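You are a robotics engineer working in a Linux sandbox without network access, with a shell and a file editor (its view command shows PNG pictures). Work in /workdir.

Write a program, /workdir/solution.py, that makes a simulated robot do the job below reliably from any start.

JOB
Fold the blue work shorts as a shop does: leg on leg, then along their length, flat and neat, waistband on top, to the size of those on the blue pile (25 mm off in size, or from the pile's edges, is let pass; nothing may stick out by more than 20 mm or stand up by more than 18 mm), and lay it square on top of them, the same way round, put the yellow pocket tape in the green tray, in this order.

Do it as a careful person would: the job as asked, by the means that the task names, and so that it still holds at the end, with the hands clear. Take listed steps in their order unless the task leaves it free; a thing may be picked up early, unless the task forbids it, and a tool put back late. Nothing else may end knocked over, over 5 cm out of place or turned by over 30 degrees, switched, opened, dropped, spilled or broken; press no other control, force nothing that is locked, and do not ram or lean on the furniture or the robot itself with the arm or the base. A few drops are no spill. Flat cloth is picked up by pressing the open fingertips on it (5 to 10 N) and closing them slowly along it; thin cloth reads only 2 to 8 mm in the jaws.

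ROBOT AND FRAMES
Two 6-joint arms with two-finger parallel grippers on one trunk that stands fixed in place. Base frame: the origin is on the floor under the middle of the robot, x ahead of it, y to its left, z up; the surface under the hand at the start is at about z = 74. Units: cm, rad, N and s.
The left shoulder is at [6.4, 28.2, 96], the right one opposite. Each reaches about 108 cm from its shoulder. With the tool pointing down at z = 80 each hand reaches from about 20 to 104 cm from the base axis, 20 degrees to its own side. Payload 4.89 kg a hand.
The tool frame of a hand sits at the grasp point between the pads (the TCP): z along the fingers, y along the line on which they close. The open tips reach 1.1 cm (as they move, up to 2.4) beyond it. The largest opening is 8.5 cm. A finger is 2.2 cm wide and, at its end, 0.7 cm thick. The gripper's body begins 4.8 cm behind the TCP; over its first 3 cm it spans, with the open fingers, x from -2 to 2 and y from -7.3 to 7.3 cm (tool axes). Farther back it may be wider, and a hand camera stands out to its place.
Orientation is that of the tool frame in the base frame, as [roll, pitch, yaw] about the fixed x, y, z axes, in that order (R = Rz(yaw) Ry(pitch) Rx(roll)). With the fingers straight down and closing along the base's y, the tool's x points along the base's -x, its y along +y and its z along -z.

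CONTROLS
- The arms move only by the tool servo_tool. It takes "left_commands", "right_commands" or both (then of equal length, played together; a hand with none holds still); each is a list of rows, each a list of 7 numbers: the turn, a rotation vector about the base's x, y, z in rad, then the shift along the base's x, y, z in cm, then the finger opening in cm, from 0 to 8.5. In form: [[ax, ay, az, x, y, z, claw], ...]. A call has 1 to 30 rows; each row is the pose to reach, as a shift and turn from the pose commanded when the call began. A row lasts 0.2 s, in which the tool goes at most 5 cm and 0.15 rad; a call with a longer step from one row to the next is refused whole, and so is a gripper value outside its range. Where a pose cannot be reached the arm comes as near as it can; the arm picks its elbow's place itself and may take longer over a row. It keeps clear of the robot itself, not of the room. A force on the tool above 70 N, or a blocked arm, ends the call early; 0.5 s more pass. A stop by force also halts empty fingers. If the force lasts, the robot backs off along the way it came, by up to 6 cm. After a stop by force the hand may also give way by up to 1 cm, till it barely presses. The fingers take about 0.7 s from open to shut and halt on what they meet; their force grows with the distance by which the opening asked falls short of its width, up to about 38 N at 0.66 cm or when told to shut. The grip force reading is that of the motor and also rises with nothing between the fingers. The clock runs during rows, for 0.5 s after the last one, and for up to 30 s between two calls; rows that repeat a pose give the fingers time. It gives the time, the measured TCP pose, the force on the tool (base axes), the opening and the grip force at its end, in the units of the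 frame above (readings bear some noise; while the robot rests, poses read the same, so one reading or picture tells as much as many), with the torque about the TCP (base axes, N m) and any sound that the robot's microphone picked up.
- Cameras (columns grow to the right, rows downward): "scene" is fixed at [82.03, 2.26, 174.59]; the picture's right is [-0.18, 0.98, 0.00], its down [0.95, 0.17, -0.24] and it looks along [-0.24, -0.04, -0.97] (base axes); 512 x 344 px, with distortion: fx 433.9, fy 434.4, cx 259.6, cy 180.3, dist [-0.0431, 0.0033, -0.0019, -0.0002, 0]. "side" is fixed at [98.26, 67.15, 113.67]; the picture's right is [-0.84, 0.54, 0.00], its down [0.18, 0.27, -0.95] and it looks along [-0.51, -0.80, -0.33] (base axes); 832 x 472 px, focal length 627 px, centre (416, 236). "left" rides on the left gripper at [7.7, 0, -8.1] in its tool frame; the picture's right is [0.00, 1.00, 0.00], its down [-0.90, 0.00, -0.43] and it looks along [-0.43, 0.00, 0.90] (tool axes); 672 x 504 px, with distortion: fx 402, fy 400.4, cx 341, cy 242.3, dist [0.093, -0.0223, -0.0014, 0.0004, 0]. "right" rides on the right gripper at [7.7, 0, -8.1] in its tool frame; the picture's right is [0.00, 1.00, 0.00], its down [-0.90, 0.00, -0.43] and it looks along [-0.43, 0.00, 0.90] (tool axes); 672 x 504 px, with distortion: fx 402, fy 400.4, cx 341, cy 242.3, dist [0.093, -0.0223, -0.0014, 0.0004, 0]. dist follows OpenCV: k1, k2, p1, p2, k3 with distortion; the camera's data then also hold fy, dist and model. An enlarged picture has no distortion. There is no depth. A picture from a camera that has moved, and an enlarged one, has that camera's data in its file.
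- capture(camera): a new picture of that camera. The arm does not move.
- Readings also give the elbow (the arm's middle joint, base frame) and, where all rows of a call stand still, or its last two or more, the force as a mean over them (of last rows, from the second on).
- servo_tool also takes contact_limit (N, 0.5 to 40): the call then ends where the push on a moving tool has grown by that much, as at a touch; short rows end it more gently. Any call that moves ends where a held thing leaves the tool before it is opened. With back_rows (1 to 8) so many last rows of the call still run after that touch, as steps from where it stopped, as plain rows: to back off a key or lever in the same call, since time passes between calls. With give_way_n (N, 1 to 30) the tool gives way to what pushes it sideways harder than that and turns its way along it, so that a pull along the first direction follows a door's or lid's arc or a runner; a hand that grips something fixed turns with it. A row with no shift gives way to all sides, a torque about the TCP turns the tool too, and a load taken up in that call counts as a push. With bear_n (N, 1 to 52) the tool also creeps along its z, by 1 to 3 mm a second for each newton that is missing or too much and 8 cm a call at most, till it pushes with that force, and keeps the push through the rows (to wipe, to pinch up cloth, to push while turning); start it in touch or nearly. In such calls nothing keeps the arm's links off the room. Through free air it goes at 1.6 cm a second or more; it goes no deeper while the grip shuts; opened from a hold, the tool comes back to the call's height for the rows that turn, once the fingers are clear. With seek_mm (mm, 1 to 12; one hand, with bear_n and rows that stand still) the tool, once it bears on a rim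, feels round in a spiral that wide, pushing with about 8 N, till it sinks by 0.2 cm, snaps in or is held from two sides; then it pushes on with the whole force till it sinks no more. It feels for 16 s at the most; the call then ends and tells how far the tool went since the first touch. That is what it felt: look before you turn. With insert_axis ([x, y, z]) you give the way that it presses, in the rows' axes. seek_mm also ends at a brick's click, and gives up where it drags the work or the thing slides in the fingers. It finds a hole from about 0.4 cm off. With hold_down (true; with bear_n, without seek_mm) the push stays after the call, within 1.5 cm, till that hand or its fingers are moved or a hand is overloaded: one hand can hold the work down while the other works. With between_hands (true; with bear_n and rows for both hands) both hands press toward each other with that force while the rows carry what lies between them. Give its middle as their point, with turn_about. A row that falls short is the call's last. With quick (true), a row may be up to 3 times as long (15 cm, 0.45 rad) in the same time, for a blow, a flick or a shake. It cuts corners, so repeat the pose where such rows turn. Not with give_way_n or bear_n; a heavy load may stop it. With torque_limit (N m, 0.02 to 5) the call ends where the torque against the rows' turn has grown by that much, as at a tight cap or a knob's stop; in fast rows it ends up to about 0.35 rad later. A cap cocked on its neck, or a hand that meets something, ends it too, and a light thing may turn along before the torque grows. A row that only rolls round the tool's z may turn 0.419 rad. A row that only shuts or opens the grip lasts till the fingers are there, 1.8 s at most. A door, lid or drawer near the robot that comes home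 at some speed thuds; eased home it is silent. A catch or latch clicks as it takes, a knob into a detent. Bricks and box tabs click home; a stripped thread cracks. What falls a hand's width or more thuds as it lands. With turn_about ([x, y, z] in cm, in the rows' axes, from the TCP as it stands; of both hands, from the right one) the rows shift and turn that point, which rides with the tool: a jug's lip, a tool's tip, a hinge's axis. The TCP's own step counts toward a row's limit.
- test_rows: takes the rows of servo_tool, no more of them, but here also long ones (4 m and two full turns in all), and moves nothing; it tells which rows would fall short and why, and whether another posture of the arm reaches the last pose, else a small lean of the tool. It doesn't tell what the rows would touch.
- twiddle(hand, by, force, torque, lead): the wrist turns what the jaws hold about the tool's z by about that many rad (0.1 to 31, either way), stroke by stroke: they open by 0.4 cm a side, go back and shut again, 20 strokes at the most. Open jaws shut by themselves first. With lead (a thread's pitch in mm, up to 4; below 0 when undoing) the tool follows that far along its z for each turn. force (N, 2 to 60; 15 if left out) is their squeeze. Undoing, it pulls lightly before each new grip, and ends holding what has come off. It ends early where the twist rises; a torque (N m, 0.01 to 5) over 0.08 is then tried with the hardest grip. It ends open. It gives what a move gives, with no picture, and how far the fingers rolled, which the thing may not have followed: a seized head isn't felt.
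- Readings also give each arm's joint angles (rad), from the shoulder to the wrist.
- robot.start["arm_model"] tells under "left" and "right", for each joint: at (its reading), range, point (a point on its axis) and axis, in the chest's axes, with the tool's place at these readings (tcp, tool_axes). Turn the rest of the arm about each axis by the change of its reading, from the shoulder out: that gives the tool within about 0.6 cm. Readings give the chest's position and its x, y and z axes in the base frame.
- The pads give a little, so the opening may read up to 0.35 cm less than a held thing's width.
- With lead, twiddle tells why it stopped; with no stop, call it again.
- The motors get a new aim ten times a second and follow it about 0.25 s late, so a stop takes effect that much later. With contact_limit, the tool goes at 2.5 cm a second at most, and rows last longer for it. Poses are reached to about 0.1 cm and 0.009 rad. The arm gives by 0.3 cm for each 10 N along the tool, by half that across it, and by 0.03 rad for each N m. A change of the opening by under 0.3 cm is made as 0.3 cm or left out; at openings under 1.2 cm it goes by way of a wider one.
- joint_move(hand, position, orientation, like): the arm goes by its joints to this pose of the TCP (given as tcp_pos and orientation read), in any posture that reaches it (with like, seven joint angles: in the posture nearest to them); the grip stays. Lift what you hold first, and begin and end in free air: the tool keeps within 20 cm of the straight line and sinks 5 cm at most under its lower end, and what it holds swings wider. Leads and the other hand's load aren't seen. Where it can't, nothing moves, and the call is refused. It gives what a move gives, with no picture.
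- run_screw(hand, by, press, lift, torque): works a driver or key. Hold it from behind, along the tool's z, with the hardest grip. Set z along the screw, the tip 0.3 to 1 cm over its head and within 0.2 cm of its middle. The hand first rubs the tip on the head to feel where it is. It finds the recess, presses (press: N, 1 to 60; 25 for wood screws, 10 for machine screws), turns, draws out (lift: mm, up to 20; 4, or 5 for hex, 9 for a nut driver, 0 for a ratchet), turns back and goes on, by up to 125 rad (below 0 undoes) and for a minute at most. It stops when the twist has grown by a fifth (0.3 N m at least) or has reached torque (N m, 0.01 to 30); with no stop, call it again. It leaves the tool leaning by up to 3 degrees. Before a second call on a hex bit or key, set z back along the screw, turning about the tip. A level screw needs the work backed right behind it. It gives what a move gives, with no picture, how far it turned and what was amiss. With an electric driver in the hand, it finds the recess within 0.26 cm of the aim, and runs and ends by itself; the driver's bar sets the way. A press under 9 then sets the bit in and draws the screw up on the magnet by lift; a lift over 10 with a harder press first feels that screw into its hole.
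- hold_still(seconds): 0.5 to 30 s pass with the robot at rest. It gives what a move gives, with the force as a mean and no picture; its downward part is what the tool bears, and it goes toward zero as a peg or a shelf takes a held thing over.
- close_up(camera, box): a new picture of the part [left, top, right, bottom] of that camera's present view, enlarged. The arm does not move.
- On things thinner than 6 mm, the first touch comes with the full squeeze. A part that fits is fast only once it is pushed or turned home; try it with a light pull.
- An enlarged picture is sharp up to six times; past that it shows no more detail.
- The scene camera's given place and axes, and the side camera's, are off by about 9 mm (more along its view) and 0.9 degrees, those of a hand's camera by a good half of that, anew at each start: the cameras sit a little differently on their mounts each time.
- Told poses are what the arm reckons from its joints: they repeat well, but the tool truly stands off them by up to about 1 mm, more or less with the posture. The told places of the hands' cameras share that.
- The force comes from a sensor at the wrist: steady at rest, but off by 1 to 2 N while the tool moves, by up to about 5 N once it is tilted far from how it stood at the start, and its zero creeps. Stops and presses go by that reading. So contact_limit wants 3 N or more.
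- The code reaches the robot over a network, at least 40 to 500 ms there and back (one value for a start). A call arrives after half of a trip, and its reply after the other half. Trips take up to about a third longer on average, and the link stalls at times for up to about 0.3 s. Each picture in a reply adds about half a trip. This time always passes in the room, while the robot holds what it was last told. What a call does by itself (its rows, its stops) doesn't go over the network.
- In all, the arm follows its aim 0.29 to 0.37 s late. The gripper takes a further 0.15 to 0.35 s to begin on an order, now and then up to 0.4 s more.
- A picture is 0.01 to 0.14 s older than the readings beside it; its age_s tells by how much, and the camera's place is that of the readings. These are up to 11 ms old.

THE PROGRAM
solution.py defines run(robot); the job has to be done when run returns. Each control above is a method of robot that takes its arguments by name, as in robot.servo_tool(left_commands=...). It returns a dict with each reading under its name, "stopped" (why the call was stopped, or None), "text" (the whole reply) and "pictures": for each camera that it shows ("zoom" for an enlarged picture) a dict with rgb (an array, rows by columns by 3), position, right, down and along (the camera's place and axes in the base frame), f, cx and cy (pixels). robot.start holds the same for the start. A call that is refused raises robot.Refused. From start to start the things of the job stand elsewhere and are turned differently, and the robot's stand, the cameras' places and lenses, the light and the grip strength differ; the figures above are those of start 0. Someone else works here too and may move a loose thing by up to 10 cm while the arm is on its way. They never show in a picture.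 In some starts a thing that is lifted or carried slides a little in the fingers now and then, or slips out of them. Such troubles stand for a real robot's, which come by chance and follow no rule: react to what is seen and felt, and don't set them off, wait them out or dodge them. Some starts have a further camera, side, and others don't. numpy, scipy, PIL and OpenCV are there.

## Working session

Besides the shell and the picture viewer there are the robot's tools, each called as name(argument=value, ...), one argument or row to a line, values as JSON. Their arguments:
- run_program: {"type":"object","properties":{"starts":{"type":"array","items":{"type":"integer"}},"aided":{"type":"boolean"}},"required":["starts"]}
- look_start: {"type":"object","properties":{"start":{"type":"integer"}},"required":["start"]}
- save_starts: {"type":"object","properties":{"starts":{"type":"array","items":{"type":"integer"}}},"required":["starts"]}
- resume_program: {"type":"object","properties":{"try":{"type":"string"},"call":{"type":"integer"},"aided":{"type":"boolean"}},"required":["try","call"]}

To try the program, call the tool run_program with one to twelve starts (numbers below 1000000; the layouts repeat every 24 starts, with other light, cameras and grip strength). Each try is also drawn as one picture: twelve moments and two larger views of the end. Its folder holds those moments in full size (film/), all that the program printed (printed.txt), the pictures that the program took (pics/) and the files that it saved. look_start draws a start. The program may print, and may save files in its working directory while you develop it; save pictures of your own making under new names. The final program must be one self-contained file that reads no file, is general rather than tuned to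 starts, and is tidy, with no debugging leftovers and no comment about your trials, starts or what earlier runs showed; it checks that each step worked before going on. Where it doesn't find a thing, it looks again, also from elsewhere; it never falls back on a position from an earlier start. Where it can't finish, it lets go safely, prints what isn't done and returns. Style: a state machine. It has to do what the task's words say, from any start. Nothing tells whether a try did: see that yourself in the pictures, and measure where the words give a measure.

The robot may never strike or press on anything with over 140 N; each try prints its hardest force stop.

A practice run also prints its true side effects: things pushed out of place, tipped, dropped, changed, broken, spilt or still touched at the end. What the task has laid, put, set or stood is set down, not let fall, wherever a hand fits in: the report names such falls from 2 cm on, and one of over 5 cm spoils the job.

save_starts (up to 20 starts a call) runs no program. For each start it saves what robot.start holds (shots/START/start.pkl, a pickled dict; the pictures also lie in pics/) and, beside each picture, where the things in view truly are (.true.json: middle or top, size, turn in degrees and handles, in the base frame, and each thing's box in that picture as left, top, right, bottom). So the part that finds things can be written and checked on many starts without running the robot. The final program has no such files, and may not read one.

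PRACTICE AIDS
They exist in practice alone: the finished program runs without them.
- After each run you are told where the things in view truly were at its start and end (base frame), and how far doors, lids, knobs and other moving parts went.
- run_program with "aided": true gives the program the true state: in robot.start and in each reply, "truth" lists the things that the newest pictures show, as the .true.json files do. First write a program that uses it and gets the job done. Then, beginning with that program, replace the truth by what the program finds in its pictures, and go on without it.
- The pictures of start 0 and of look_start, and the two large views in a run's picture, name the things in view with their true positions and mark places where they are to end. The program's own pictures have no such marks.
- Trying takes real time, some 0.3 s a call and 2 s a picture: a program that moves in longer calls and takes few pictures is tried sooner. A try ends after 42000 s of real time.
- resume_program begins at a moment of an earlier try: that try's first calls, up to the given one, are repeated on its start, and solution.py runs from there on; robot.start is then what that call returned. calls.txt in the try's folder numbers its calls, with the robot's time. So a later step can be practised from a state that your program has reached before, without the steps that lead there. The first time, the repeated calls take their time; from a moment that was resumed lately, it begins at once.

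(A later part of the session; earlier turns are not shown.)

```bash
cd /workdir; sed -n 355,436p dev/core.py
```

```text
        return cv2.fillPoly(np.zeros(cls.SHAPE, np.uint8), [cls.cells(polygon)], 1).astype(bool)

    @classmethod
    def read(cls, image, xy):
        c = cls.cells(xy)
        return image[np.clip(c[..., 1], 0, cls.SHAPE[0] - 1), np.clip(c[..., 0], 0, cls.SHAPE[1] - 1)]

    @classmethod
    def sample(cls, image, xy):
        cells = (np.reshape(xy, (-1, 2)) - cls.ORIGIN) / cls.CELL
        return map_coordinates(image, cells.T[::-1], order=1, mode="nearest").reshape(np.shape(xy)[:-1])

    @classmethod
    def morph(cls, mask, operation, radius):
        size = 2 * int(round(radius / cls.CELL)) + 1
        disc = cv2.getStructuringElement(cv2.MORPH_ELLIPSE, (size, size))
        return cv2.morphologyEx(mask.astype(np.uint8), operation, disc).astype(bool)

    @classmethod
    def depth(cls, mask):
        """How far each cell lies inside the mask."""
        return cls.CELL * cv2.distanceTransform(mask.astype(np.uint8), cv2.DIST_L2, 5)

    @classmethod
    def outside(cls, mask):
        """A function that gives how far points lie outside the mask; inside, it is below zero."""
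        field = cls.depth(~mask) - cls.depth(mask)
        return lambda xy: cls.sample(field, xy)

    @classmethod
    def area(cls, mask):
        return float(mask.sum()) * cls.CELL ** 2

    @classmethod
    def blobs(cls, mask, least):
        """Connected parts of at least that area, the largest first, with their holes filled."""
        found, _ = cv2.findContours(mask.astype(np.uint8), cv2.RETR_EXTERNAL, cv2.CHAIN_APPROX_SIMPLE)
        found = sorted((c for c in found if cv2.contourArea(c) * cls.CELL ** 2 >= least), key=cv2.contourArea, reverse=True)
        return [cv2.fillPoly(np.zeros(cls.SHAPE, np.uint8), [c], 1).astype(bool) for c in found]

    @classmethod
    def outline(cls, mask):
        found, _ = cv2.findContours(mask.astype(np.uint8), cv2.RETR_EXTERNAL, cv2.CHAIN_APPROX_NONE)
        return cls.ORIGIN + cls.CELL * max(found, key=cv2.contourArea)[:, 0]


class TopView:
    """A picture laid onto a level plane, with its colours taken relative to the table's."""

    def __init__(self, pic, z=TABLE_Z, table=None):
        pixels, depth = project(pic, np.dstack([Grid.XY, np.full(Grid.SHAPE, z)]))
        rgb = cv2.remap(pic["rgb"], pixels, None, cv2.INTER_LINEAR)
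        free = np.uint8(~pic["hidden"])
        free[:2] = free[-2:] = free[:, :2] = free[:, -2:] = 0
        self.seen = cv2.remap(free, pixels, None, cv2.INTER_NEAREST).astype(bool) & (depth > 1.0)
        colour = np.log(cv2.GaussianBlur(rgb.astype(np.float32), (0, 0), 0.8) + 3.0)
        where = self.seen if table is None else self.seen & table
        samples = colour[where][::7] if where.sum() > 700 else colour.reshape(-1, 3)[::7]
        warm = 2 * samples[:, 0] - samples[:, 2]
        white = np.median(samples[warm >= np.percentile(warm, 85)], axis=0)
        colour -= white
        self.light = colour[..., 0]
        self.green = colour[..., 1] - colour[..., 0]
        self.blue = colour[..., 2] - colour[..., 0]
        grey = np.log(cv2.GaussianBlur(pic["rgb"].astype(np.float32).sum(2), (0, 0), 0.7) + 10.0)
        self.grey = cv2.GaussianBlur(cv2.remap(grey, pixels, None, cv2.INTER_LINEAR), (0, 0), 0.8)

    def table(self):
        return self.seen & (self.light > -0.42) & (np.abs(self.blue) < 0.12) & (np.abs(self.green) < 0.07)

    def cloth(self):
        return (self.seen & (self.blue - 0.2 * self.light > 0.3) & (self.blue > -0.1) & (self.light < -0.3)
                & (self.green < 0.72 * self.blue + 0.08))

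    def yellow(self):
        return self.seen & (self.blue < -0.55) & (self.green < 0.1) & (self.green > -0.4) & (self.light > -0.9)

    def tray(self):
        return self.seen & (self.green > 0.4) & (self.green - self.blue > 0.3)


def cloth_in(views):
```

```bash
cd /workdir; sed -n 1,420p dev/job.py
```

```text
# ---------------------------------------------------------------- the table

class Scene:
    """What is known of the table and of the things on it, and where there is room."""

    def __init__(self, arm):
        self.arm = arm
        self.table = self.pile = self.tray = self.tape = None

    def take_stock(self, pics):
        """Tells whether the pictures show all the things."""
        self.pile = find_pile(pics, self.table)
        self.tray = first(find_tray(pic, self.table) for pic in pics[::-1])
        self.tape = first(find_tape(pic, self.table) for pic in pics[::-1])
        return all((self.pile, self.tray, self.tape))

    def pile_mask(self):
        return Grid.fill(self.pile.place(PILE_OUTLINE))

    def tray_mask(self):
        return Grid.fill(self.tray.place(TRAY_OUTLINE))

    def shorts(self, pics):
        views = [TopView(pic, TABLE_Z + 0.7, self.table.mask) for pic in pics]
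        inside = self.table.clearance(Grid.XY)
        cloth = Grid.morph(cloth_in(views) & (inside > 0.5) & ~Grid.morph(self.pile_mask(), cv2.MORPH_DILATE, 2.0), cv2.MORPH_CLOSE, 0.5)
        parts = Grid.blobs(np.where(inside < 2.5, Grid.morph(cloth, cv2.MORPH_OPEN, 1.25), Grid.morph(cloth, cv2.MORPH_OPEN, 0.5)), 100.0)
        return Shorts(views, parts[0]) if parts else None

    def loose_mask(self):
        return self.tray_mask() | (np.linalg.norm(Grid.XY - self.tape.origin, axis=2) < 3.5)

    def from_things(self, xy):
        """How far a point lies from the pile, the tray and the tape."""
        return float(Grid.outside(self.pile_mask() | self.loose_mask())(xy))

    def room_to_pinch(self, xy):
        return self.table.clearance(xy) > 2.0 and self.from_things(xy) > 4.5

    def parking_place(self, shorts):
        """Free table within both hands' reach, as far to the pile's side as can be."""
        places = Grid.XY[::2, ::2].reshape(-1, 2)
        free = (self.table.clearance(places) > 5.0) & (Grid.outside(self.pile_mask() | self.tray_mask())(places) > 7.0)
        free &= shorts.outside(places) > 8.0
        for arm in self.arm.values():
            free &= np.linalg.norm(places - arm.base[:2], axis=1) < 89.0
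        return places[free][np.argmin(places[free] @ (self.table.across + 0.5 * self.table.inward))] if free.any() else None

    def best_frame(self, yaws, lies, sweeps, reaches, liking):
        """The frame in which cloth lies on free table, sweeps over no thing and is within the hands' reach."""
        origins = Grid.XY[::8, ::8].reshape(-1, 2)
        origins = origins[(self.table.clearance(origins) > 2.0) & (origins[:, 0] < 106.0)]
        pile, loose = (Grid.morph(mask, cv2.MORPH_DILATE, 2.5) for mask in (self.pile_mask(), self.loose_mask()))
        off_table, fragile = self.table.clearance(Grid.XY) < 1.0, np.where(loose, 2.0, 0.1 * pile)
        best = (np.inf,)
        for yaw in yaws:
            frame = Frame((0.0, 0.0), yaw)
            cost = liking(origins, yaw) + 400.0 * Grid.read(fragile, origins[:, None] + frame.place(sweeps)).mean(1)
            for points, weight in lies:
                places = origins[:, None] + frame.place(points)
                cost += weight * Grid.read(off_table, places).mean(1) + 3.0 * max(weight, 40.0) * Grid.read(pile | loose, places).mean(1)
            for hand, point, limit, weight in reaches:
                over = np.linalg.norm(origins + frame.place(point) - self.arm[hand].base[:2], axis=1) - limit
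                cost += weight * (np.maximum(over, 0.0) + 0.08 * np.maximum(over + 10.0, 0.0))
            best = min(best, (cost.min(), yaw, *origins[np.argmin(cost)]))
        return Frame(best[2:], best[1])

    def place_to_spread(self):
        """At the middle of the edge that the hands hold, with the cloth ahead of it."""
        shape = patch((0.0, 38.0), (-28.0, 28.0), 9)
        ends = [(h, (ahead, -half * SIDE[h]), limit, 3.0) for h in HANDS for ahead, half, limit in ((0.0, 26.0, 93.0), (30.0, 17.0, 101.0))]
        return self.best_frame(self.table.yaw + np.arange(-15.0, 46.0, 15.0), [(shape, 150.0), (patch((-2.5, 0.0), (-26.0, 26.0), 2), 80.0)],
                               shape, ends, lambda o, yaw: 0.05 * (abs(yaw) + np.abs(o[:, 1])) + 0.3 * np.maximum(44.0 - o[:, 0], 0.0))

    def place_to_open_out(self):
        """At the middle of the waist, with the legs towards the robot."""
        def liking(origins, yaw):
            to_waist = np.linalg.norm(origins - self.arm["left" if yaw > -20.0 else "right"].base[:2], axis=1)
            return 0.1 * abs(yaw - 5.0) + 0.15 * np.maximum(80.0 - origins[:, 0], 0.0) + 2.0 * np.maximum(to_waist - 95.0, 0.0)

        return self.best_frame(np.arange(-45.0, 21.0, 5.0), [(patch((-33.0, 1.0), (-22.0, 22.0)), 200.0), (patch((-45.0, -33.0), (-22.0, 22.0)), 6.0)],
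                               np.vstack([patch((-62.0, -26.0), (-28.0, 28.0), 12), patch((-26.0, 1.0), (-22.0, 22.0))]),
                               [("left", (0.0, -16.0), 101.0, 3.0), ("right", (0.0, 16.0), 103.0, 3.0), ("right", (-26.0, 0.0), 92.0, 3.0)], liking)

    def place_to_double(self, waist_hand, droop):
        """At the waist's end of the fold, with the waist's hand on its own side of the other."""
        shape, side, trailing = along_outline(HALF_SHORTS, 3.0), SIDE[waist_hand], direction(90.0 + droop)
        hem = shape[:, 0] < -36.0

        def liking(origins, yaw):
            setting_out = origins + Frame((0.0, 0.0), yaw).place((-26.0, 2.0) + 50.0 * trailing)
            return 0.4 * abs(side * yaw - 5.0) + 0.15 * np.maximum(80.0 - origins[:, 0], 0.0) + 1.5 * np.maximum(37.0 - setting_out[:, 0], 0.0)

        return self.best_frame(side * np.arange(0.0, 56.0, 5.0), [(patch((-32.0, -22.0), (0.0, 29.0), 6), 300.0), (shape[~hem], 100.0), (shape[hem], 8.0)],
                               np.vstack([shape + trail * trailing for trail in (0.0, 10.0, 20.0)]),
                               [(waist_hand, (0.0, 0.0), 100.0, 3.0), (OTHER[waist_hand], (-SEAM, 2.0), 97.0, 3.0), ("right", (-27.0, 25.0), 94.0, 3.0)], liking)


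# ---------------------------------------------------------------- handling

Pinch = namedtuple("Pinch", "cost yaw pose")


class Hands:
    """The handling steps that the job is made of."""

    CLEAR_Z = TABLE_Z + 14.0
    NEAREST = 34.0
    LEAST_GAP = -3.5

    def __init__(self, body):
        self.body, self.arm = body, body.arm
        self.twist = {h: -90.0 for h in HANDS}
        self.misses = 0

    @staticmethod
    def aside(hand):
        return Pose(np.array([44.0, 46.0 * SIDE[hand], 116.0]), DOWN, WIDE)

    def above(self, hand, pose, height):
        """The pose raised, and drawn in or out as far as the reach asks."""
        pos = pose.pos + height * UP
        to_base = (self.arm[hand].base - pos)[:2]
        step = at(unit(to_base) * np.sign(np.linalg.norm(to_base) - 55.0), 0.0)
        for _ in range(12):
            if not self.arm[hand].reaches(pos, pose.rot):
                pos = pos + step
        return pose._replace(pos=pos)

    def travel(self, goals, move=None):
        """Free hands go to the goals clear of the table; an idle hand makes way."""
        move = move or self.body.move()
        for idle in set(HANDS) - set(goals) - set(self.holding()):
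            if self.body.gap({**goals, idle: move.end(idle)}) < 8.0:
                goals = {**goals, idle: self.aside(idle)}
        ends = {h: move.end(h) for h in HANDS}
        apart = np.array([0.0, 7.0 if self.body.gap(ends) < 2.0 else 0.0, 0.0])
        low = {h: self.above(h, ends[h]._replace(pos=ends[h].pos + SIDE[h] * apart), self.CLEAR_Z - ends[h].pos[2])
               for h in goals if ends[h].pos[2] < self.CLEAR_Z - 2.0}
        if low:
            move.to(low, step=6.0)
        wound = {h: Pose(None, turn(move.end(h).rot[:, 2], -self.arm[h].roll(move.end(h))) @ move.end(h).rot) for h, goal in goals.items()
                 if abs(self.arm[h].roll(goal) - self.arm[h].roll(move.end(h))) > 140.0}
        return (move.to(wound, step=12.0) if wound else move).to(goals, step=10.0)

    def look(self, goals):
        self.travel(goals).wait(goals, 1).run()
        return [self.body.capture(hand) for hand in goals]

    def look_at(self, places, distance):
        """Pictures of a place for each hand, taken together where the arms leave each other room."""
        goals = {h: self.body.viewpoint(h, xy, distance) for h, xy in places.items()}
        if len(goals) == 2 and self.body.gap(goals) < 0.0:
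            return [self.look({h: goal})[0] for h, goal in goals.items()]
        return self.look(goals)

    def look_over(self, centre, distance):
        return self.look({h: self.body.viewpoint(h, centre + (0.0, 15.0 * SIDE[h]), distance, 0.0) for h in HANDS})

    # -- the tape

    def tape_pose(self, hand, xy, yaw, z):
        """Fingers round the tape, closing across the heading yaw."""
        arm, pos = self.arm[hand], at(xy, z)
        yaw = arm.azimuth(pos) + wrap(yaw - arm.azimuth(pos), 180.0)
        return first(Pose(pos, rot) for rot in (tool(yaw, tilt, arm.azimuth(pos)) for tilt in range(0, 31, 5)) if arm.reaches(pos, rot))

    def take_tape(self, hand, xy, yaw):
        pose = self.tape_pose(hand, xy, yaw, TAPE_GRIP_Z)
        if not pose:
            raise Trouble("the tape is out of reach")
        move = self.travel({hand: self.above(hand, pose, 9.0)._replace(grip=WIDE), OTHER[hand]: self.aside(OTHER[hand])})
        move.to({hand: self.above(hand, pose, 4.5)}, step=3.0).run()
        self.body.move().to({hand: pose}, step=1.0).run(contact_limit=8.0)
        self.body.move().to({hand: Pose(grip=3.8)}).run()
        self.check_tape(hand)

    def has_tape(self, hand):
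        return self.body.aim[hand].grip == 3.8 and self.body.opening(hand) > 4.3

    def check_tape(self, hand):
        if not self.has_tape(hand):
            raise Trouble("the tape is not in the fingers")

    def carry_tape(self, hand, corners_of_way, yaw, things):
        """Carries the tape just over the table, rising only over the things in its way, given as (mask, height)."""
        way = [self.body.pos(hand)[:2], *corners_of_way]
        route = np.vstack([line_between(p, q, 4.0)[1:] for p, q in zip(way, way[1:])])
        heights = np.max([np.clip(10.0 - Grid.outside(mask)(np.vstack([way[:1], route])), 1.4, height) for mask, height in things], axis=0)
        move = self.body.move().shift([hand], heights[0] * UP, step=3.0)
        for xy, height in zip(route, heights[1:]):
            pose = self.tape_pose(hand, xy, yaw, TAPE_GRIP_Z + height)
            if not pose:
                raise Trouble("the tape's way is out of reach")
            move.to({hand: pose}, step=6.0)
        return move

    def set_tape_down(self, hand):
        """Lowers the tape till it touches, then opens."""
        for _ in range(3):
            self.body.move().to({hand: Pose(at(self.body.pos(hand), TAPE_GRIP_Z - 0.1))}, step=0.6).play(contact_limit=4.0)
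            if self.body.pos(hand)[2] < TAPE_GRIP_Z + 0.6:
                break
        self.body.move().shift([hand], 0.1 * UP, grip=self.body.opening(hand) + 1.4).wait([hand], 3).shift([hand], 6.0 * UP, step=3.0).run()

    # -- pinching cloth

    def pinch_options(self, hand, xy, yaw, slack=0, height=0.0, opening=4.5, leans=(0,)):
        """Open fingertips on the cloth at xy, closing across the heading yaw or nearly so."""
        arm, options = self.arm[hand], []
        azimuth, reach = arm.azimuth(xy), finger_reach(opening)
        for change, least in product(range(-slack, slack + 1, 15), leans):
            turned = azimuth + wrap(yaw + change - azimuth, 180.0)
            for tilt in range(least, 51, 5):
                sin, cos = np.sin(np.radians(tilt)), np.cos(np.radians(tilt))
                pose = Pose(at(xy - (reach - 1.0) * sin * direction(turned), TABLE_Z + height + 0.6 + reach * cos + 0.9 * abs(sin)),
                            tool(turned, tilt), opening)
                if arm.reaches(pose.pos, pose.rot):
                    options.append(Pinch(abs(tilt) + 0.4 * abs(change), turned, pose))
                    break
        return sorted(options, key=lambda option: option.cost)

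    def pinch_pair(self, places, **manner):
        """The most upright pinches at two places and headings that leave room between the arms, with their cost."""
        options = [self.pinch_options(h, *places[h], **manner)[:5] for h in HANDS]
        rated = [(self.body.gap({"left": left.pose, "right": right.pose}), left, right) for left, right in product(*options)]
        return min(((left.cost + right.cost + 8.0 * max(-gap, 0.0), {"left": left, "right": right})
                    for gap, left, right in rated if gap > self.LEAST_GAP), key=lambda r: r[0], default=(np.inf, None))

    def note_twist(self, pinches):
        """Notes how the pinching hands stand to the line between both hands."""
        left, right = (pinches[h].pose.tip if h in pinches else self.tips()[h] for h in HANDS)
        self.twist.update({h: pinch.yaw - heading(left - right) for h, pinch in pinches.items()})

    def pinch(self, pinches, ease=0.0):
        """Pinches the cloth up; if a hand misses, the pinching hands let go again."""
        poses = {h: pinch.pose for h, pinch in pinches.items()}
        self.note_twist(pinches)
        self.misses += 1
        move = self.travel({h: self.above(h, pose, 11.0) for h, pose in poses.items()})
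        move.to({h: self.above(h, pose, 2.5) for h, pose in poses.items()}, step=4.3).to(poses, rows=2).run()
        self.body.move().wait(poses, 3).wait(poses, 6, grip=0.0).wait(poses, 3).run(bear_n=7.0)
        middle = np.mean([pose.pos for pose in poses.values()], axis=0)
        self.body.move().to({h: self.above(h, pose._replace(pos=pose.pos + ease * unit(middle - pose.pos), grip=0.0), 4.0)
                             for h, pose in poses.items()}, step=2.0).run()
        if not set(poses) <= set(self.holding()):
            self.let_go(self.body.move().to({h: Pose(pose.pos + 0.5 * UP) for h, pose in poses.items()}), poses).run()
            raise Trouble("a pinch missed the cloth")
        self.misses = 0

    def holding(self):
        return [h for h in HANDS if self.body.aim[h].grip == 0.0 and self.body.opening(h) > 0.09]

    def check_holds(self, hands=HANDS):
        if not set(hands) <= set(self.holding()):
            raise Trouble("the cloth slipped out")

    def let_go(self, move, hands, opening=3.0):
        """Opens, and draws the fingers back along themselves."""
        move.wait(hands, 2, grip=opening).wait(hands, 3)
        drawn = {h: Pose(move.end(h).pos - 5.0 * move.end(h).rot[:, 2], move.end(h).rot) for h in hands}
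        return move.to({h: self.arm[h].leaning(pose.tip, pose.rot) or pose for h, pose in drawn.items()}, step=2.5)

    def unpinch(self, move):
        """Opens both hands while they bear on the table, which smooths the pinched pleats out again."""
        move.shift(HANDS, -0.3 * UP).run()
        self.body.move().wait(HANDS, 2).wait(HANDS, 5, grip=5.5).wait(HANDS, 2).run(bear_n=4.0)
        self.body.move().to({h: Pose(self.body.pos(h) - 5.0 * self.body.rot(h)[:, 2]) for h in HANDS}, step=2.5).run()

    def pat(self, hand, places, yaw, height):
        """Presses the open fingertips down to that height at each place within reach."""
        pats = [option.pose for xy in places for option in self.pinch_options(hand, xy, yaw, 30, height - 0.6)[:1]]
        move = self.travel({hand: self.above(hand, pats[0], 8.0)})
        for pose in pats:
            raised = {hand: self.above(hand, pose, 3.6)}
            move.to(raised, step=8.0).wait([hand], 1).to({hand: pose}).wait([hand], 1).to(raised)
        move.run()

    # -- carrying cloth

    def tips(self):
        return {h: Pose(self.body.pos(h), self.body.rot(h)).tip for h in HANDS}

    def span(self):
        return dist(*self.tips().values())

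    def held_at(self, hand, tip, yaw, lean=np.eye(3)):
        """The pose of a hand that holds cloth, turned with it as far as the wrist allows."""
        azimuth = self.arm[hand].azimuth(tip)
        return self.arm[hand].leaning(tip, lean @ tool(azimuth + np.clip(wrap(yaw - azimuth), -145.0, 145.0)))

    def held_near(self, hand, xy, height, yaw):
        """The goal of one hand that holds cloth at that height over xy, or as near to it as the arm reaches."""
        nearer = (mix(xy, self.arm[hand].base[:2], share) for share in np.arange(0.0, 0.5, 0.03))
        pose = first(self.held_at(hand, at(place, TABLE_Z + height), yaw) for place in nearer)
        if not pose:
            raise Trouble("the arm cannot hold the cloth there")
        return {hand: pose}

    def pair(self, tips, roll=0.0):
        """Both hands with their fingertips there and rolled ahead round the line between them, or None if out of reach."""
        line, found = unit(tips["left"] - tips["right"]), None
        slope = np.degrees(np.arcsin(line[2]))
        for apart in range(0, 31, 6):
            poses = {h: self.held_at(h, tips[h], heading(line) + self.twist[h],
                                     turn(-line, roll) @ turn(np.cross(line, UP), slope - SIDE[h] * apart)) for h in HANDS}
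            if not all(poses.values()):
                break
            found = poses
            if self.body.gap(poses) > -1.5:
                break
        return found

    def abreast(self, frame, ahead, span, height, roll=0.0):
        return self.pair({h: at(frame.place((ahead, -SIDE[h] * span / 2)), TABLE_Z + height) for h in HANDS}, roll)

    def lift(self, move, height):
        """Raises both hands' fingertips straight up."""
        return move.to({h: self.arm[h].leaning(move.end(h).tip + height * UP, move.end(h).rot) or self.above(h, move.end(h), height) for h in HANDS})

    def carry(self, move, goals, step=5.0):
        """Takes both hands to the goals with an easy start and stop, keeping the cloth between them taut."""
        if not goals:
            raise Trouble("the arms cannot hold the cloth there")
        starts = {h: move.end(h) for h in HANDS}
        spins = {h: Rotation.from_matrix(goals[h].rot @ starts[h].rot.T).as_rotvec() for h in HANDS}
        middles = [(p["left"].tip + p["right"].tip) / 2 for p in (starts, goals)]
        lines = [p["left"].tip - p["right"].tip for p in (starts, goals)]
        rows = max(max(dist(starts[h].tip, goals[h].tip) / step, np.linalg.norm(spins[h]) / (0.035 * step)) for h in HANDS)
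        for s in np.linspace(0.0, 1.0, int(1.5 * rows) + 3)[1:-1]:
            s = s * s * (3 - 2 * s)
            half = unit(mix(*lines, s)) * mix(*np.linalg.norm(lines, axis=1), s) / 2
            poses = {h: self.arm[h].leaning(mix(*middles, s) + SIDE[h] * half, Rotation.from_rotvec(s * spins[h]).as_matrix() @ starts[h].rot)
                     for h in HANDS}
            if all(poses.values()):
                move.to(poses, step=12.0)
        return move.to(goals, step=12.0)

    def tighten(self, most):
        """Draws the hands apart till the cloth is taut; returns the span."""
        self.check_holds()
        tips = self.tips()
        half = unit(tips["left"] - tips["right"]) * max(most - self.span(), 1.0) / 2
        self.body.move().to({h: Pose(self.body.pos(h) + SIDE[h] * half) for h in HANDS}, step=1.0).play(contact_limit=4.0)
        self.check_holds()
        return self.span()

    def drape(self, ends, drag, depth, run, roll=0.0):
        """Poses that lay hanging cloth down by drawing it along the heading drag till the fingertips are at ends.

        The hands go well ahead just as the hem touches down, so that it trails and does not tuck under.
        """
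        way = at(direction(drag), 0.0)
        drop = {h: depth + ends[h] @ way - min(end @ way for end in ends.values()) for h in HANDS}
        sunk = np.array([-4.0, 0.0, 8.0, max(drop.values())])
        behind = np.array([run - depth - 4.0, run - depth, min(run - depth, 4.0), 0.0])
        gone = np.r_[0.0, np.cumsum(np.hypot(np.diff(sunk), np.diff(sunk - behind)))]
        stages = np.r_[0.0, np.linspace(gone[1], gone[-1], int(gone[-1] / 4.6) + 1)]
        path = []
        for down, lag in zip(np.interp(stages, gone, sunk), np.interp(stages, gone, behind)):
            rise = {h: max(drop[h] - down, 0.0) for h in HANDS}
            path.append(self.pair({h: ends[h] + (rise[h] + 1.5) * UP - (rise[h] + lag) * way for h in HANDS},
                                  roll * max(3.0 * down / sunk[-1] - 2.0, 0.0)))
        return path + [self.pair(ends, roll)]

    def longest_drape(self, ends, drag, depth, longest, roll=0.0):
        """The drape with the longest run that the arms can make."""
        for run, share in product(np.arange(longest, depth / 2, -3.0), (1.0, 0.5)):
            path = self.drape(ends, drag, depth, run, share * roll)
            if all(path) and all(p.tip[0] > self.NEAREST for p in path[0].values()) and min(map(self.body.gap, path[::-2])) > self.LEAST_GAP:
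                return path
        return None

    def follow(self, move, path, step=7.0):
        if not (path and all(path)):
            raise Trouble("the arms cannot lay the cloth there")
        for poses in path:
            move.to(poses, step=step)
        return move


# ---------------------------------------------------------------- the job

class State(Enum):
    SURVEY = auto()
    CALIBRATE = auto()
    PARK_TAPE = auto()
    INSPECT = auto()
    LIFT_HEAP = auto()
    TAKE_TAIL = auto()
    REGRIP = auto()
    SPREAD = auto()
    OPEN_OUT = auto()
    LEG_ON_LEG = auto()
    CHECK_LEGS = auto()
    FOLD = auto()
    STACK = auto()
    CHECK_STACK = auto()
    UNSTACK = auto()
    PRESS = auto()
    STOW_TAPE = auto()
    CHECK_TAPE = auto()
    DONE = auto()
    GIVE_UP = auto()


class Job:
    """The state machine: each state is the method of its name and returns the next state."""

    MOST_VISITS = 20
    MOST_STACKINGS = 4
    LOOKOUTS = ((46.0, 27.0, 128.0, 0.0, -12.0), (58.0, 27.0, 134.0, 0.0, 18.0), (50.0, 48.0, 130.0, 25.0, 10.0), (72.0, 20.0, 130.0, 0.0, 25.0))
    SPREAD_HEIGHT = 41.0
    DROOP = 36.0
    FOLD_AT = 26.8
    INSET = 2.5
    FLING = ((-1.5, 30.0), (-8.0, 30.0), (-17.0, 31.0), (-7.5, 32.0), (0.0, 25.0), (0.0, 13.0), (0.0, 8.0))
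    PATS = ((2.0, 4.0), (2.0, 13.5), (2.0, 23.0), (9.0, 24.0), (14.0, 26.0), (18.0, 26.0), (18.0, 16.0), (13.0, 13.0), (8.0, 3.5), (14.0, 3.5),
```

```bash
cd /workdir; sed -n 420,840p dev/job.py
```

```text
    PATS = ((2.0, 4.0), (2.0, 13.5), (2.0, 23.0), (9.0, 24.0), (14.0, 26.0), (18.0, 26.0), (18.0, 16.0), (13.0, 13.0), (8.0, 3.5), (14.0, 3.5),
            (19.5, 3.5), (25.0, 3.5), (25.0, 10.0), (25.0, 15.5))

    def __init__(self, robot):
        self.body = Body(robot)
        self.hands = Hands(self.body)
        self.scene = Scene(self.body.arm)
        self.visits = Counter()
        self.undone = ["fold the shorts and lay them on the pile", "put the tape in the tray"]
        self.overview = []
        self.pressed = False
        self.where = self.shorts = self.waist = self.seam = self.laid = self.doubled = None

    def run(self):
        state = State.SURVEY
        while state not in (State.DONE, State.GIVE_UP):
            self.visits[state] += 1
            try:
                state = self.step(state) if self.visits[state] <= self.MOST_VISITS else State.GIVE_UP
            except (Trouble, self.body.robot.Refused) as trouble:
                print(f"{state.name}: {trouble}")
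                state = self.after_trouble(state)
        if state is State.GIVE_UP:
            self.put_down()
        for task in self.undone:
            print("Not done:", task)

    def step(self, state):
        return getattr(self, state.name.lower())()

    def after_trouble(self, state):
        held = self.hands.holding()
        if held:
            return State.SPREAD if len(held) == 2 else State.TAKE_TAIL
        if state in (State.SURVEY, State.CALIBRATE, State.PARK_TAPE, State.UNSTACK, State.STOW_TAPE, State.CHECK_TAPE):
            return state
        if state in (State.CHECK_LEGS, State.FOLD):
            return State.CHECK_LEGS
        return State.CHECK_STACK if state in (State.CHECK_STACK, State.PRESS) else State.INSPECT

    def put_down(self):
        """Sets down whatever the hands hold and raises them."""
        try:
            self.drop_tape()
            held = self.hands.holding()
            if held:
                self.body.move().to({h: Pose(at(self.body.pos(h), TABLE_Z + 8.0)) for h in held}, step=2.0).play(contact_limit=6.0)
                self.hands.let_go(self.body.move(), held).play()
            self.hands.travel({h: Pose(np.array([46.0, 30.0 * SIDE[h], 115.0]), DOWN, WIDE) for h in HANDS}).play()
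        except (Trouble, self.body.robot.Refused) as trouble:
            print("While letting go:", trouble)

    # -- finding the things

    def survey(self):
        pics, self.body.mounting = [], {}
        for x, y, z, yaw, tilt in self.LOOKOUTS:
            pics += self.hands.look({h: Pose(np.array([x, SIDE[h] * y, z]), tool(SIDE[h] * yaw, tilt), WIDE) for h in HANDS})
            if len(pics) > 2:
                self.scene.table = Table([TopView(pic) for pic in pics])
                self.shorts = self.scene.take_stock(pics) and self.scene.shorts(pics)
                if self.shorts:
                    self.overview, self.where = pics, self.shorts.middle
                    return State.CALIBRATE
        raise Trouble("not all the things are in view")

    def calibrate(self):
        """Each hand's camera sights one thing from several sides, which tells how it sits on its mount."""
        scene = self.scene
        things = sorted([(scene.tape, find_tape, TAPE_LABEL_Z), (scene.tray, find_tray, TRAY_MIDDLE_Z)], key=lambda t: -t[0].origin[1])
        marks, pics = dict(zip(HANDS, things)), []
        for distance, swing in ((50.0, -55.0), (32.0, 55.0)):
            goals = {h: self.body.viewpoint(h, mark.origin, distance, self.body.arm[h].azimuth(mark.origin) + SIDE[h] * swing)
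                     for h, (mark, _, _) in marks.items()}
            pics += self.hands.look(goals) if self.body.gap(goals) > 0.0 else [self.hands.look({h: goals[h]})[0] for h in HANDS]
        pics, errors = self.overview + pics, {}
        for hand, (_, find, z) in marks.items():
            seen = [(pic, find(pic, scene.table)) for pic in pics if pic["camera"] == hand]
            if seen[-1][1] and seen[-2][1]:
                error, miss = mounting_error([(pic, at(mark.origin, z)) for pic, mark in seen if mark])
                errors.update({hand: error} if miss < 0.5 else {})
        if len(errors) < 2 and self.visits[State.CALIBRATE] < 3:
            return State.SURVEY
        self.body.mounting = errors
        pics = [remounted(pic, errors.get(pic["camera"], np.zeros(6))) for pic in pics]
        scene.table = Table([TopView(pic) for pic in pics[:len(self.overview)]])
        return State.PARK_TAPE if scene.take_stock(pics) else State.SURVEY

    def see_tape(self, hand):
        """Looks for the tape from close by, then from farther off, then all over the table."""
        table = self.scene.table
        for place, distance in ((self.scene.tape.origin, 34.0), (self.scene.tape.origin, 60.0),
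                                (table.middle + 25.0 * table.across, 70.0), (table.middle - 25.0 * table.across, 70.0)):
            pic, = self.hands.look_at({hand: place}, distance)
            tape = find_tape(pic, table)
            if tape:
                self.scene.tape, self.scene.tray = tape, find_tray(pic, table) or self.scene.tray
                return tape.origin
        raise Trouble("the tape is not in view")

    def see_tray(self, hand):
        for distance in (36.0, 62.0):
            tray = find_tray(self.hands.look_at({hand: self.scene.tray.origin}, distance)[0], self.scene.table)
            if tray:
                self.scene.tray = tray
                return tray
        raise Trouble("the tray is not in view")

    # -- the tape

    def hand_for(self, *places):
        """The hand for which none of the places is very near or very far."""
        return min(HANDS, key=lambda h: max(abs(dist(place, self.body.arm[h].base[:2]) - 58.0) for place in places))

    def drop_tape(self):
        for hand in filter(self.hands.has_tape, HANDS):
            self.hands.set_tape_down(hand)

    def park_tape(self):
        """Moves the tape to the tray's side, out of the way of the shorts."""
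        scene = self.scene
        self.drop_tape()
        place = scene.parking_place(self.shorts)
        if place is None or dist(place, scene.tape.origin) < 4.0 or self.visits[State.PARK_TAPE] > 4:
            return State.INSPECT
        hand = self.hand_for(scene.tape.origin, place)
        start = self.see_tape(hand)
        bend = mix(start + ((place - start) @ scene.table.inward) * scene.table.inward, place, 0.25)
        self.hands.take_tape(hand, start, scene.table.yaw)
        way = [bend, place] if scene.table.clearance(bend) > 4.0 else [place]
        self.hands.carry_tape(hand, way, scene.table.yaw, [(scene.pile_mask() | scene.tray_mask(), 4.4), (self.shorts.mask, 10.0)]).run()
        self.hands.check_tape(hand)
        self.hands.set_tape_down(hand)
        scene.tape = Frame(place, 0.0)
        return State.INSPECT

    def stow_tape(self):
        scene = self.scene
        self.drop_tape()
        hand = self.hand_for(scene.tape.origin, scene.tray.origin)
        tray = self.see_tray(hand)
        self.hands.take_tape(hand, self.see_tape(hand), tray.yaw + 90.0)
        tray = scene.tray
        move = self.body.move().shift([hand], 4.2 * UP, step=2.5)
        goal = self.hands.tape_pose(hand, tray.origin, tray.yaw + 90.0, TAPE_GRIP_Z + 4.2)
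        if not goal:
            raise Trouble("the tray is out of reach")
        move.to({hand: goal}, smooth=True).run()
        self.hands.check_tape(hand)
        self.hands.set_tape_down(hand)
        scene.tape = tray
        return State.CHECK_TAPE

    def check_tape(self):
        hand = self.hand_for(self.scene.tray.origin)
        along, across = np.abs(self.scene.tray.local(self.see_tape(hand)))
        if along > 4.5 or across > 1.8:
            return State.STOW_TAPE
        self.undone.remove("put the tape in the tray")
        return State.DONE

    # -- opening the shorts out

    def inspect(self):
        """Looks at how the shorts lie and chooses the next step."""
        scene, table = self.scene, self.scene.table
        for distance in (60.0, 66.0, 72.0):
            pics = self.hands.look_over(self.where, distance)
            self.shorts = scene.shorts(pics)
            self.where = self.shorts.middle if self.shorts else table.middle + 15.0 * table.across
            if self.shorts and self.shorts.all_in_view(table):
                break
        if not self.shorts:
            return State.UNSTACK if self.visits[State.STACK] else State.SURVEY
        scene.tray = first(find_tray(pic, table) for pic in pics) or scene.tray
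        tape = first(find_tape(pic, table) for pic in pics)
        if tape and dist(tape.origin, scene.tape.origin) > 4.0:
            scene.tape = tape
            return State.PARK_TAPE
        self.waist = self.shorts.waist()
        if self.waist and self.waist.seam and self.laid is None:
            self.seam = self.waist.seam
            return State.LEG_ON_LEG
        if self.waist:
            return State.OPEN_OUT
        return State.REGRIP if self.shorts.area > 900.0 else State.LIFT_HEAP

    def next_try(self, options):
        """The best option, or after pinches that missed one of the next best."""
        return options[self.hands.misses % len(options)]

    def lift_heap(self):
        """One hand lifts the heap by a corner at its near side."""
        mask, inward = self.shorts.mask, self.scene.table.inward
        places = [(tip + 3.0 * way, way) for tip, way, angle in sorted(corners(mask, 5.0), key=lambda c: c[2] + 3.0 * c[0] @ inward)]
        places.append((Grid.XY.reshape(-1, 2)[np.argmax(Grid.depth(mask))], inward))
        options = [{hand: pinch} for xy, way in places if self.scene.room_to_pinch(xy) for hand in HANDS if hand == "left" or xy[1] < -20.0
                   for pinch in self.hands.pinch_options(hand, xy, heading(way), 45)[:1]]
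        if not options:
            return State.UNSTACK
        self.hands.pinch(self.next_try(options))
        return State.TAKE_TAIL

    def take_tail(self):
        """The holding hand trails the shorts across the table, and the other pinches a corner of their far end."""
        hands, holder = self.hands, first(self.hands.holding())
        if not holder:
            return State.INSPECT
        taker, side, frame = OTHER[holder], SIDE[holder], self.scene.place_to_spread()
        frame = frame.moved((0.0, side * max(dist(frame.place((16.0, 0.0)), self.body.arm[taker].base[:2]) - 88.0, 0.0)))
        self.where = frame.place((16.0, 0.0))

        def hold(across, height):
            return hands.held_near(holder, frame.place((16.0, across * side)), height, frame.yaw)

        tip = hands.tips()[holder]
        clear = max(tip[2] - TABLE_Z, 33.6 if self.scene.from_things(tip[:2]) > 12.0 else 58.0)
        move = hands.travel({taker: hands.aside(taker)}) if hands.tips()[taker][1] * side > -35.0 else self.body.move()
        move.to(hands.held_near(holder, tip[:2], clear, frame.yaw), step=6.0).to(hold(22.0, 61.8), step=6.0).wait([holder], 2).to(hold(-25.0, 24.6), step=5.0)
        for across, height in ((4.0, 24.6), (-16.0, 12.0)):
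            view = self.body.viewpoint(taker, frame.place((14.0, across * side)), 48.0)
            hands.travel({taker: view}, move.to(hold(-33.0, height))).wait([taker], 1).run()
            hands.check_holds([holder])
            pinch, move = self.tail_pinch(taker, frame), self.body.move()
            if pinch and hands.misses < 4:
                hands.pinch({taker: pinch})
                hands.twist = {holder: -90.0, taker: pinch.yaw - frame.yaw - 90.0}
                return State.SPREAD
        move = hands.travel({taker: hands.aside(taker)}).to(hold(-8.0, 40.0), step=6.0)
        hands.let_go(move.to(hold(-8.0, 2.0)), [holder]).run()
        return State.INSPECT

    def tail_pinch(self, hand, frame):
        """A pinch at the near corner of the end that trails on the table, the farther inside the more have missed."""
        tail = self.scene.shorts([self.body.capture(hand)])
        if not tail:
            return None
        line = Grid.outline(tail.mask)
        end = line[np.argmax(frame.local(line) @ (-0.93, -0.37 * SIDE[hand]))]
        way = inward_at(tail.mask, end)
        places = filter(self.scene.room_to_pinch, (end + inset * way for inset in np.arange(2.5 + self.hands.misses, 9.0)))
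        return first(pinch for xy in places for pinch in self.hands.pinch_options(hand, xy, heading(way), 45))

    def regrip(self):
        """Takes two corners that are likely to bring the waistband into the open."""
        shorts, laid, options = self.shorts, self.laid, []
        by_the_legs = laid is not None and shorts.outside(mix(*laid, 0.5)) > 2.5
        free = [corner for corner in corners(shorts.mask, 3.0) if self.scene.room_to_pinch(corner[0] + 3.0 * corner[1])]
        for one, two in combinations(free, 2):
            apart, sharp = dist(one[0], two[0]), -0.08 * (one[2] + two[2])
            fresh = [50.0 if laid is None else min(dist(corner[0], held) for held in laid) for corner in (one, two)]
            if apart < 22.0 or max(fresh) < 7.0:
                continue
            merit = sharp + (100.0 + min(fresh) if by_the_legs and apart < WAIST + 3.0 and min(fresh) > 20.0 else apart)
            for pair in ((one, two), (two, one)):
                cost, pinches = self.hands.pinch_pair({h: (tip + 3.0 * way, heading(way)) for h, (tip, way, _) in zip(HANDS, pair)}, slack=30)
                if pinches:
                    options.append((merit - 0.05 * cost - 0.03 * abs(wrap(heading(pair[0][0] - pair[1][0]) - 90.0)), pinches))
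        if not options:
            return State.LIFT_HEAP
        self.hands.pinch(self.next_try(sorted(options, key=lambda option: -option[0]))[1], ease=1.0)
        return State.SPREAD

    def spread(self):
        """Both hands stretch the shorts, swing them out and draw them back onto the table."""
        hands, height, table, frame = self.hands, self.SPREAD_HEIGHT, self.scene.table, self.scene.place_to_spread()
        self.where = frame.place((16.0, 0.0))

        def farthest(span):
            return first(ahead for ahead in np.arange(height + 5.0, -20.0, -1.0) if hands.abreast(frame, ahead + 2.0, span, height)
                         and (frame.place((ahead, 0.0)) - table.middle) @ table.inward < table.half[0] - 4.0) or 0.0

        hands.follow(self.body.move(), [hands.abreast(frame, farthest(68.0) - 22.0, min(hands.span(), 56.0), height, 25.0)], 6.0).run()
        span = hands.tighten(70.0) - 1.5
        move = hands.follow(self.body.move(), [hands.abreast(frame, farthest(span), span, height, 25.0)], 7.5)
        hands.follow(move, [hands.abreast(frame, 3.0, span, 3.1)], 5.5)
        hands.follow(move, [hands.abreast(frame, 0.0, span, 0.7)], 2.0)
        self.laid = [move.end(h).tip[:2] for h in HANDS]
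        hands.unpinch(move)
        return State.INSPECT

    def open_out(self):
        """Both hands take the waistband and draw the shorts out flat, legs trailing."""
        hands = self.hands
        (one, out_one), (two, out_two) = self.waist.grips
        for in_one, in_two in sorted(product((0.0, 0.12, 0.24), repeat=2), key=sum):
            places = [(mix(one, two, in_one) + out_one, heading(out_one) + 90.0), (mix(two, one, in_two) + out_two, heading(out_two) + 90.0)]
            _, pinches = min((hands.pinch_pair(dict(zip(HANDS, order)), slack=30) for order in (places, places[::-1])), key=lambda r: r[0])
            if pinches:
                break
        else:
            return State.REGRIP
        hands.pinch(pinches, ease=1.3)
        frame = self.scene.place_to_open_out()
        self.where, self.laid = frame.place((-22.0, 0.0)), None

        def path(span):
            return hands.longest_drape({h: at(frame.place((0.0, -SIDE[h] * span / 2)), TABLE_Z + 0.7) for h in HANDS}, frame.yaw, LENGTH - 3.0, 61.0)

        hands.carry(hands.lift(self.body.move(), 12.0), first(path(min(hands.span(), 28.0)) or []), 6.0).run()
        hands.unpinch(hands.follow(self.body.move(), path(hands.tighten(WAIST + 2.0) - 0.8)))
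        return State.INSPECT

    # -- folding

    def leg_on_leg(self):
        """Lifted by both ends of the centre seam the shorts hang leg on leg, and are laid down so."""
        hands, (top, crotch) = self.hands, self.seam
        yaw, span = heading(top - crotch), dist(top, crotch) + 0.3
        options = [(*hands.pinch_pair({h: (top, yaw), OTHER[h]: (crotch, yaw)}, leans=(-20, -10, 0, 10, 20)), h) for h in HANDS]
        for _, pinches, waist_hand in sorted((option for option in options if option[1]), key=lambda option: option[0] - 20.0 * SIDE[option[2]]):
            frame = self.scene.place_to_double(waist_hand, self.DROOP)
            ends = {waist_hand: at(frame.place((-3.2, 2.0)), TABLE_Z + 1.5), OTHER[waist_hand]: at(frame.place((-3.2 - span, 2.0)), TABLE_Z + 1.5)}
            hands.note_twist(pinches)
            path = hands.longest_drape(ends, frame.yaw + 90.0 - self.DROOP, 33.5, 50.0, 45.0 * SIDE[waist_hand])
            if path:
                break
        else:
            return State.OPEN_OUT if self.waist else State.INSPECT
        hands.pinch(pinches)
        self.doubled, self.where, self.laid = frame, frame.place((-23.0, 14.0)), [end[:2] for end in ends.values()]
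        hands.carry(hands.lift(self.body.move(), 18.0), path[0]).wait(HANDS, 2).run()
        hands.check_holds()
        hands.let_go(hands.follow(self.body.move(), path[1:]), HANDS, 2.6).run()
        return State.CHECK_LEGS

    def check_legs(self):
        scene = self.scene
        pics = self.hands.look_at({"left": self.where, "right": scene.pile.place(PILE_SIZE / 2)}, 54.0)
        scene.pile = find_pile(pics[1:], scene.table) or find_pile(pics, scene.table) or scene.pile
        self.shorts = scene.shorts(pics[:1])
        if not self.shorts:
            return State.INSPECT
        self.doubled = self.shorts.doubled(self.doubled)
        shape = self.doubled.place(HALF_SHORTS)
        covered, beyond = self.shorts.covers(shape, scene.table, 2.5), self.shorts.beyond(shape)
        if covered > 0.97 and beyond < 2.4:
            return State.FOLD
        return self.lay_legs_again() if covered > 0.75 and self.waist else State.INSPECT

    def lay_legs_again(self):
        """Doubled shorts are taken up again by their fold."""
        self.seam, self.waist = self.doubled.place([(-3.2, 2.4), (2.4 - RISE, 2.4)]), None
        return State.LEG_ON_LEG

    def fold(self):
        """Lifted by both ends of the line across them, the doubled shorts hang folded along their length."""
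        frame = self.doubled
        width = 10.0 + self.shorts.edge(frame.place((-self.FOLD_AT, 10.0)), frame.b, 25.0)
        _, pinches = self.hands.pinch_pair({h: (frame.place((-self.FOLD_AT, b)), frame.yaw + 90.0) for h, b in zip(HANDS, (self.INSET, width - self.INSET))},
                                           height=0.3, opening=6.0, leans=(-20, -10, 0, 10, 20))
        if not pinches:
            return self.lay_legs_again() if self.waist else State.INSPECT
        self.hands.pinch(pinches)
        return State.STACK

    def over_pile(self, ahead, height, span, roll=0.0, lead=0.0):
        """Both hands hold the fold that far over the pile, the right one ahead by lead."""
        pile = self.scene.pile
        places = (ahead, self.INSET + 0.4), (ahead + lead, self.INSET + 0.4 + np.sqrt(span ** 2 - lead ** 2))
        tips = {h: at(pile.place(ab), PILE_TOP + height) for h, ab in zip(HANDS, places)}
        return first(self.hands.pair(tips, share * roll) for share in (1.0, 0.7, 0.4, 0.0))

    def fling(self, reach, span):
        """Poses that swing the hanging shorts back and then out, and bring the hands down that far over the pile."""
        starts = list(filter(None, (self.over_pile(2.5, 19.0, span, roll, 2.0) for roll in (30.0, 15.0, 0.0))))
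        shifts = np.array([at((reach - 2.5 + ahead) * self.scene.pile.a, height - 19.0) for ahead, height in self.FLING])
        paths = [first(self.body.arm[h].leaning_path(start[h].tip + shifts, start[h].rot, 0.8) for start in starts) for h in HANDS]
        return [dict(zip(HANDS, poses)) for poses in zip(*paths)] if all(paths) else None

    def stack(self):
        """A short swing lays the waistband beyond the pile, from where the shorts are drawn back onto it."""
        hands, span = self.hands, self.hands.span()
        reach = first(ahead for ahead in np.arange(16.0, 5.0, -1.0) if self.fling(ahead, span))
        if not reach:
            raise Trouble("the pile is out of reach")
        swing = self.fling(reach, span)
        self.where, self.pressed = self.scene.pile.place((13.0, -15.0)), False
        hands.carry(hands.lift(self.body.move(), 22.0), swing[0], 4.0).wait(HANDS, 5).run()
        hands.check_holds()
        hands.follow(self.body.move(), swing[1:], 14.9).run()
        drawn = [self.over_pile(mix(2.5, reach - 3.0, s), mix(2.3, 7.5, s), span, mix(50.0, 30.0, s), 2.0 * s) for s in np.linspace(1.0, 0.0, 5)]
        hands.follow(self.body.move(), drawn + [self.over_pile(2.5, 1.3, span, 50.0)], 5.0).run()
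        hands.check_holds()
        hands.let_go(self.body.move(), HANDS, 2.6).run()
        return State.CHECK_STACK

    def check_stack(self):
        scene = self.scene
        view = self.body.viewpoint("right", scene.pile.place(PILE_SIZE / 2), 47.0 + 3.0 * (self.visits[State.CHECK_STACK] % 3))
        self.hands.travel({"left": self.hands.aside("left"), "right": view}).wait(HANDS, 1).run()
        fault = stack_fault(self.body.capture("right"), scene.pile, scene.table)
        if fault:
            print("CHECK_STACK:", fault)
            return State.UNSTACK if self.visits[State.STACK] < self.MOST_STACKINGS else State.GIVE_UP
        if not self.pressed:
            return State.PRESS
        self.undone.pop(0)
        return State.STOW_TAPE

    def unstack(self):
        """Takes badly laid shorts off the pile again."""
        pile = self.scene.pile
        self.hands.pinch(self.next_try([{"right": pinch} for ab in ((5.0, 20.0), (12.0, 12.0), (5.0, 5.0), (21.0, 10.0), (15.0, 24.0))
                                        for pinch in self.hands.pinch_options("right", pile.place(ab), pile.yaw, 45, PILE_TOP - TABLE_Z + 0.6)[:1]]))
        return State.TAKE_TAIL

    def press(self):
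        """Pats the folds and edges flat."""
        pile, self.pressed = self.scene.pile, True
        self.hands.pat("right", pile.place(self.PATS), pile.yaw, PILE_TOP - TABLE_Z + 0.7)
        return State.CHECK_STACK


def run(robot):
    Job(robot).run()
```

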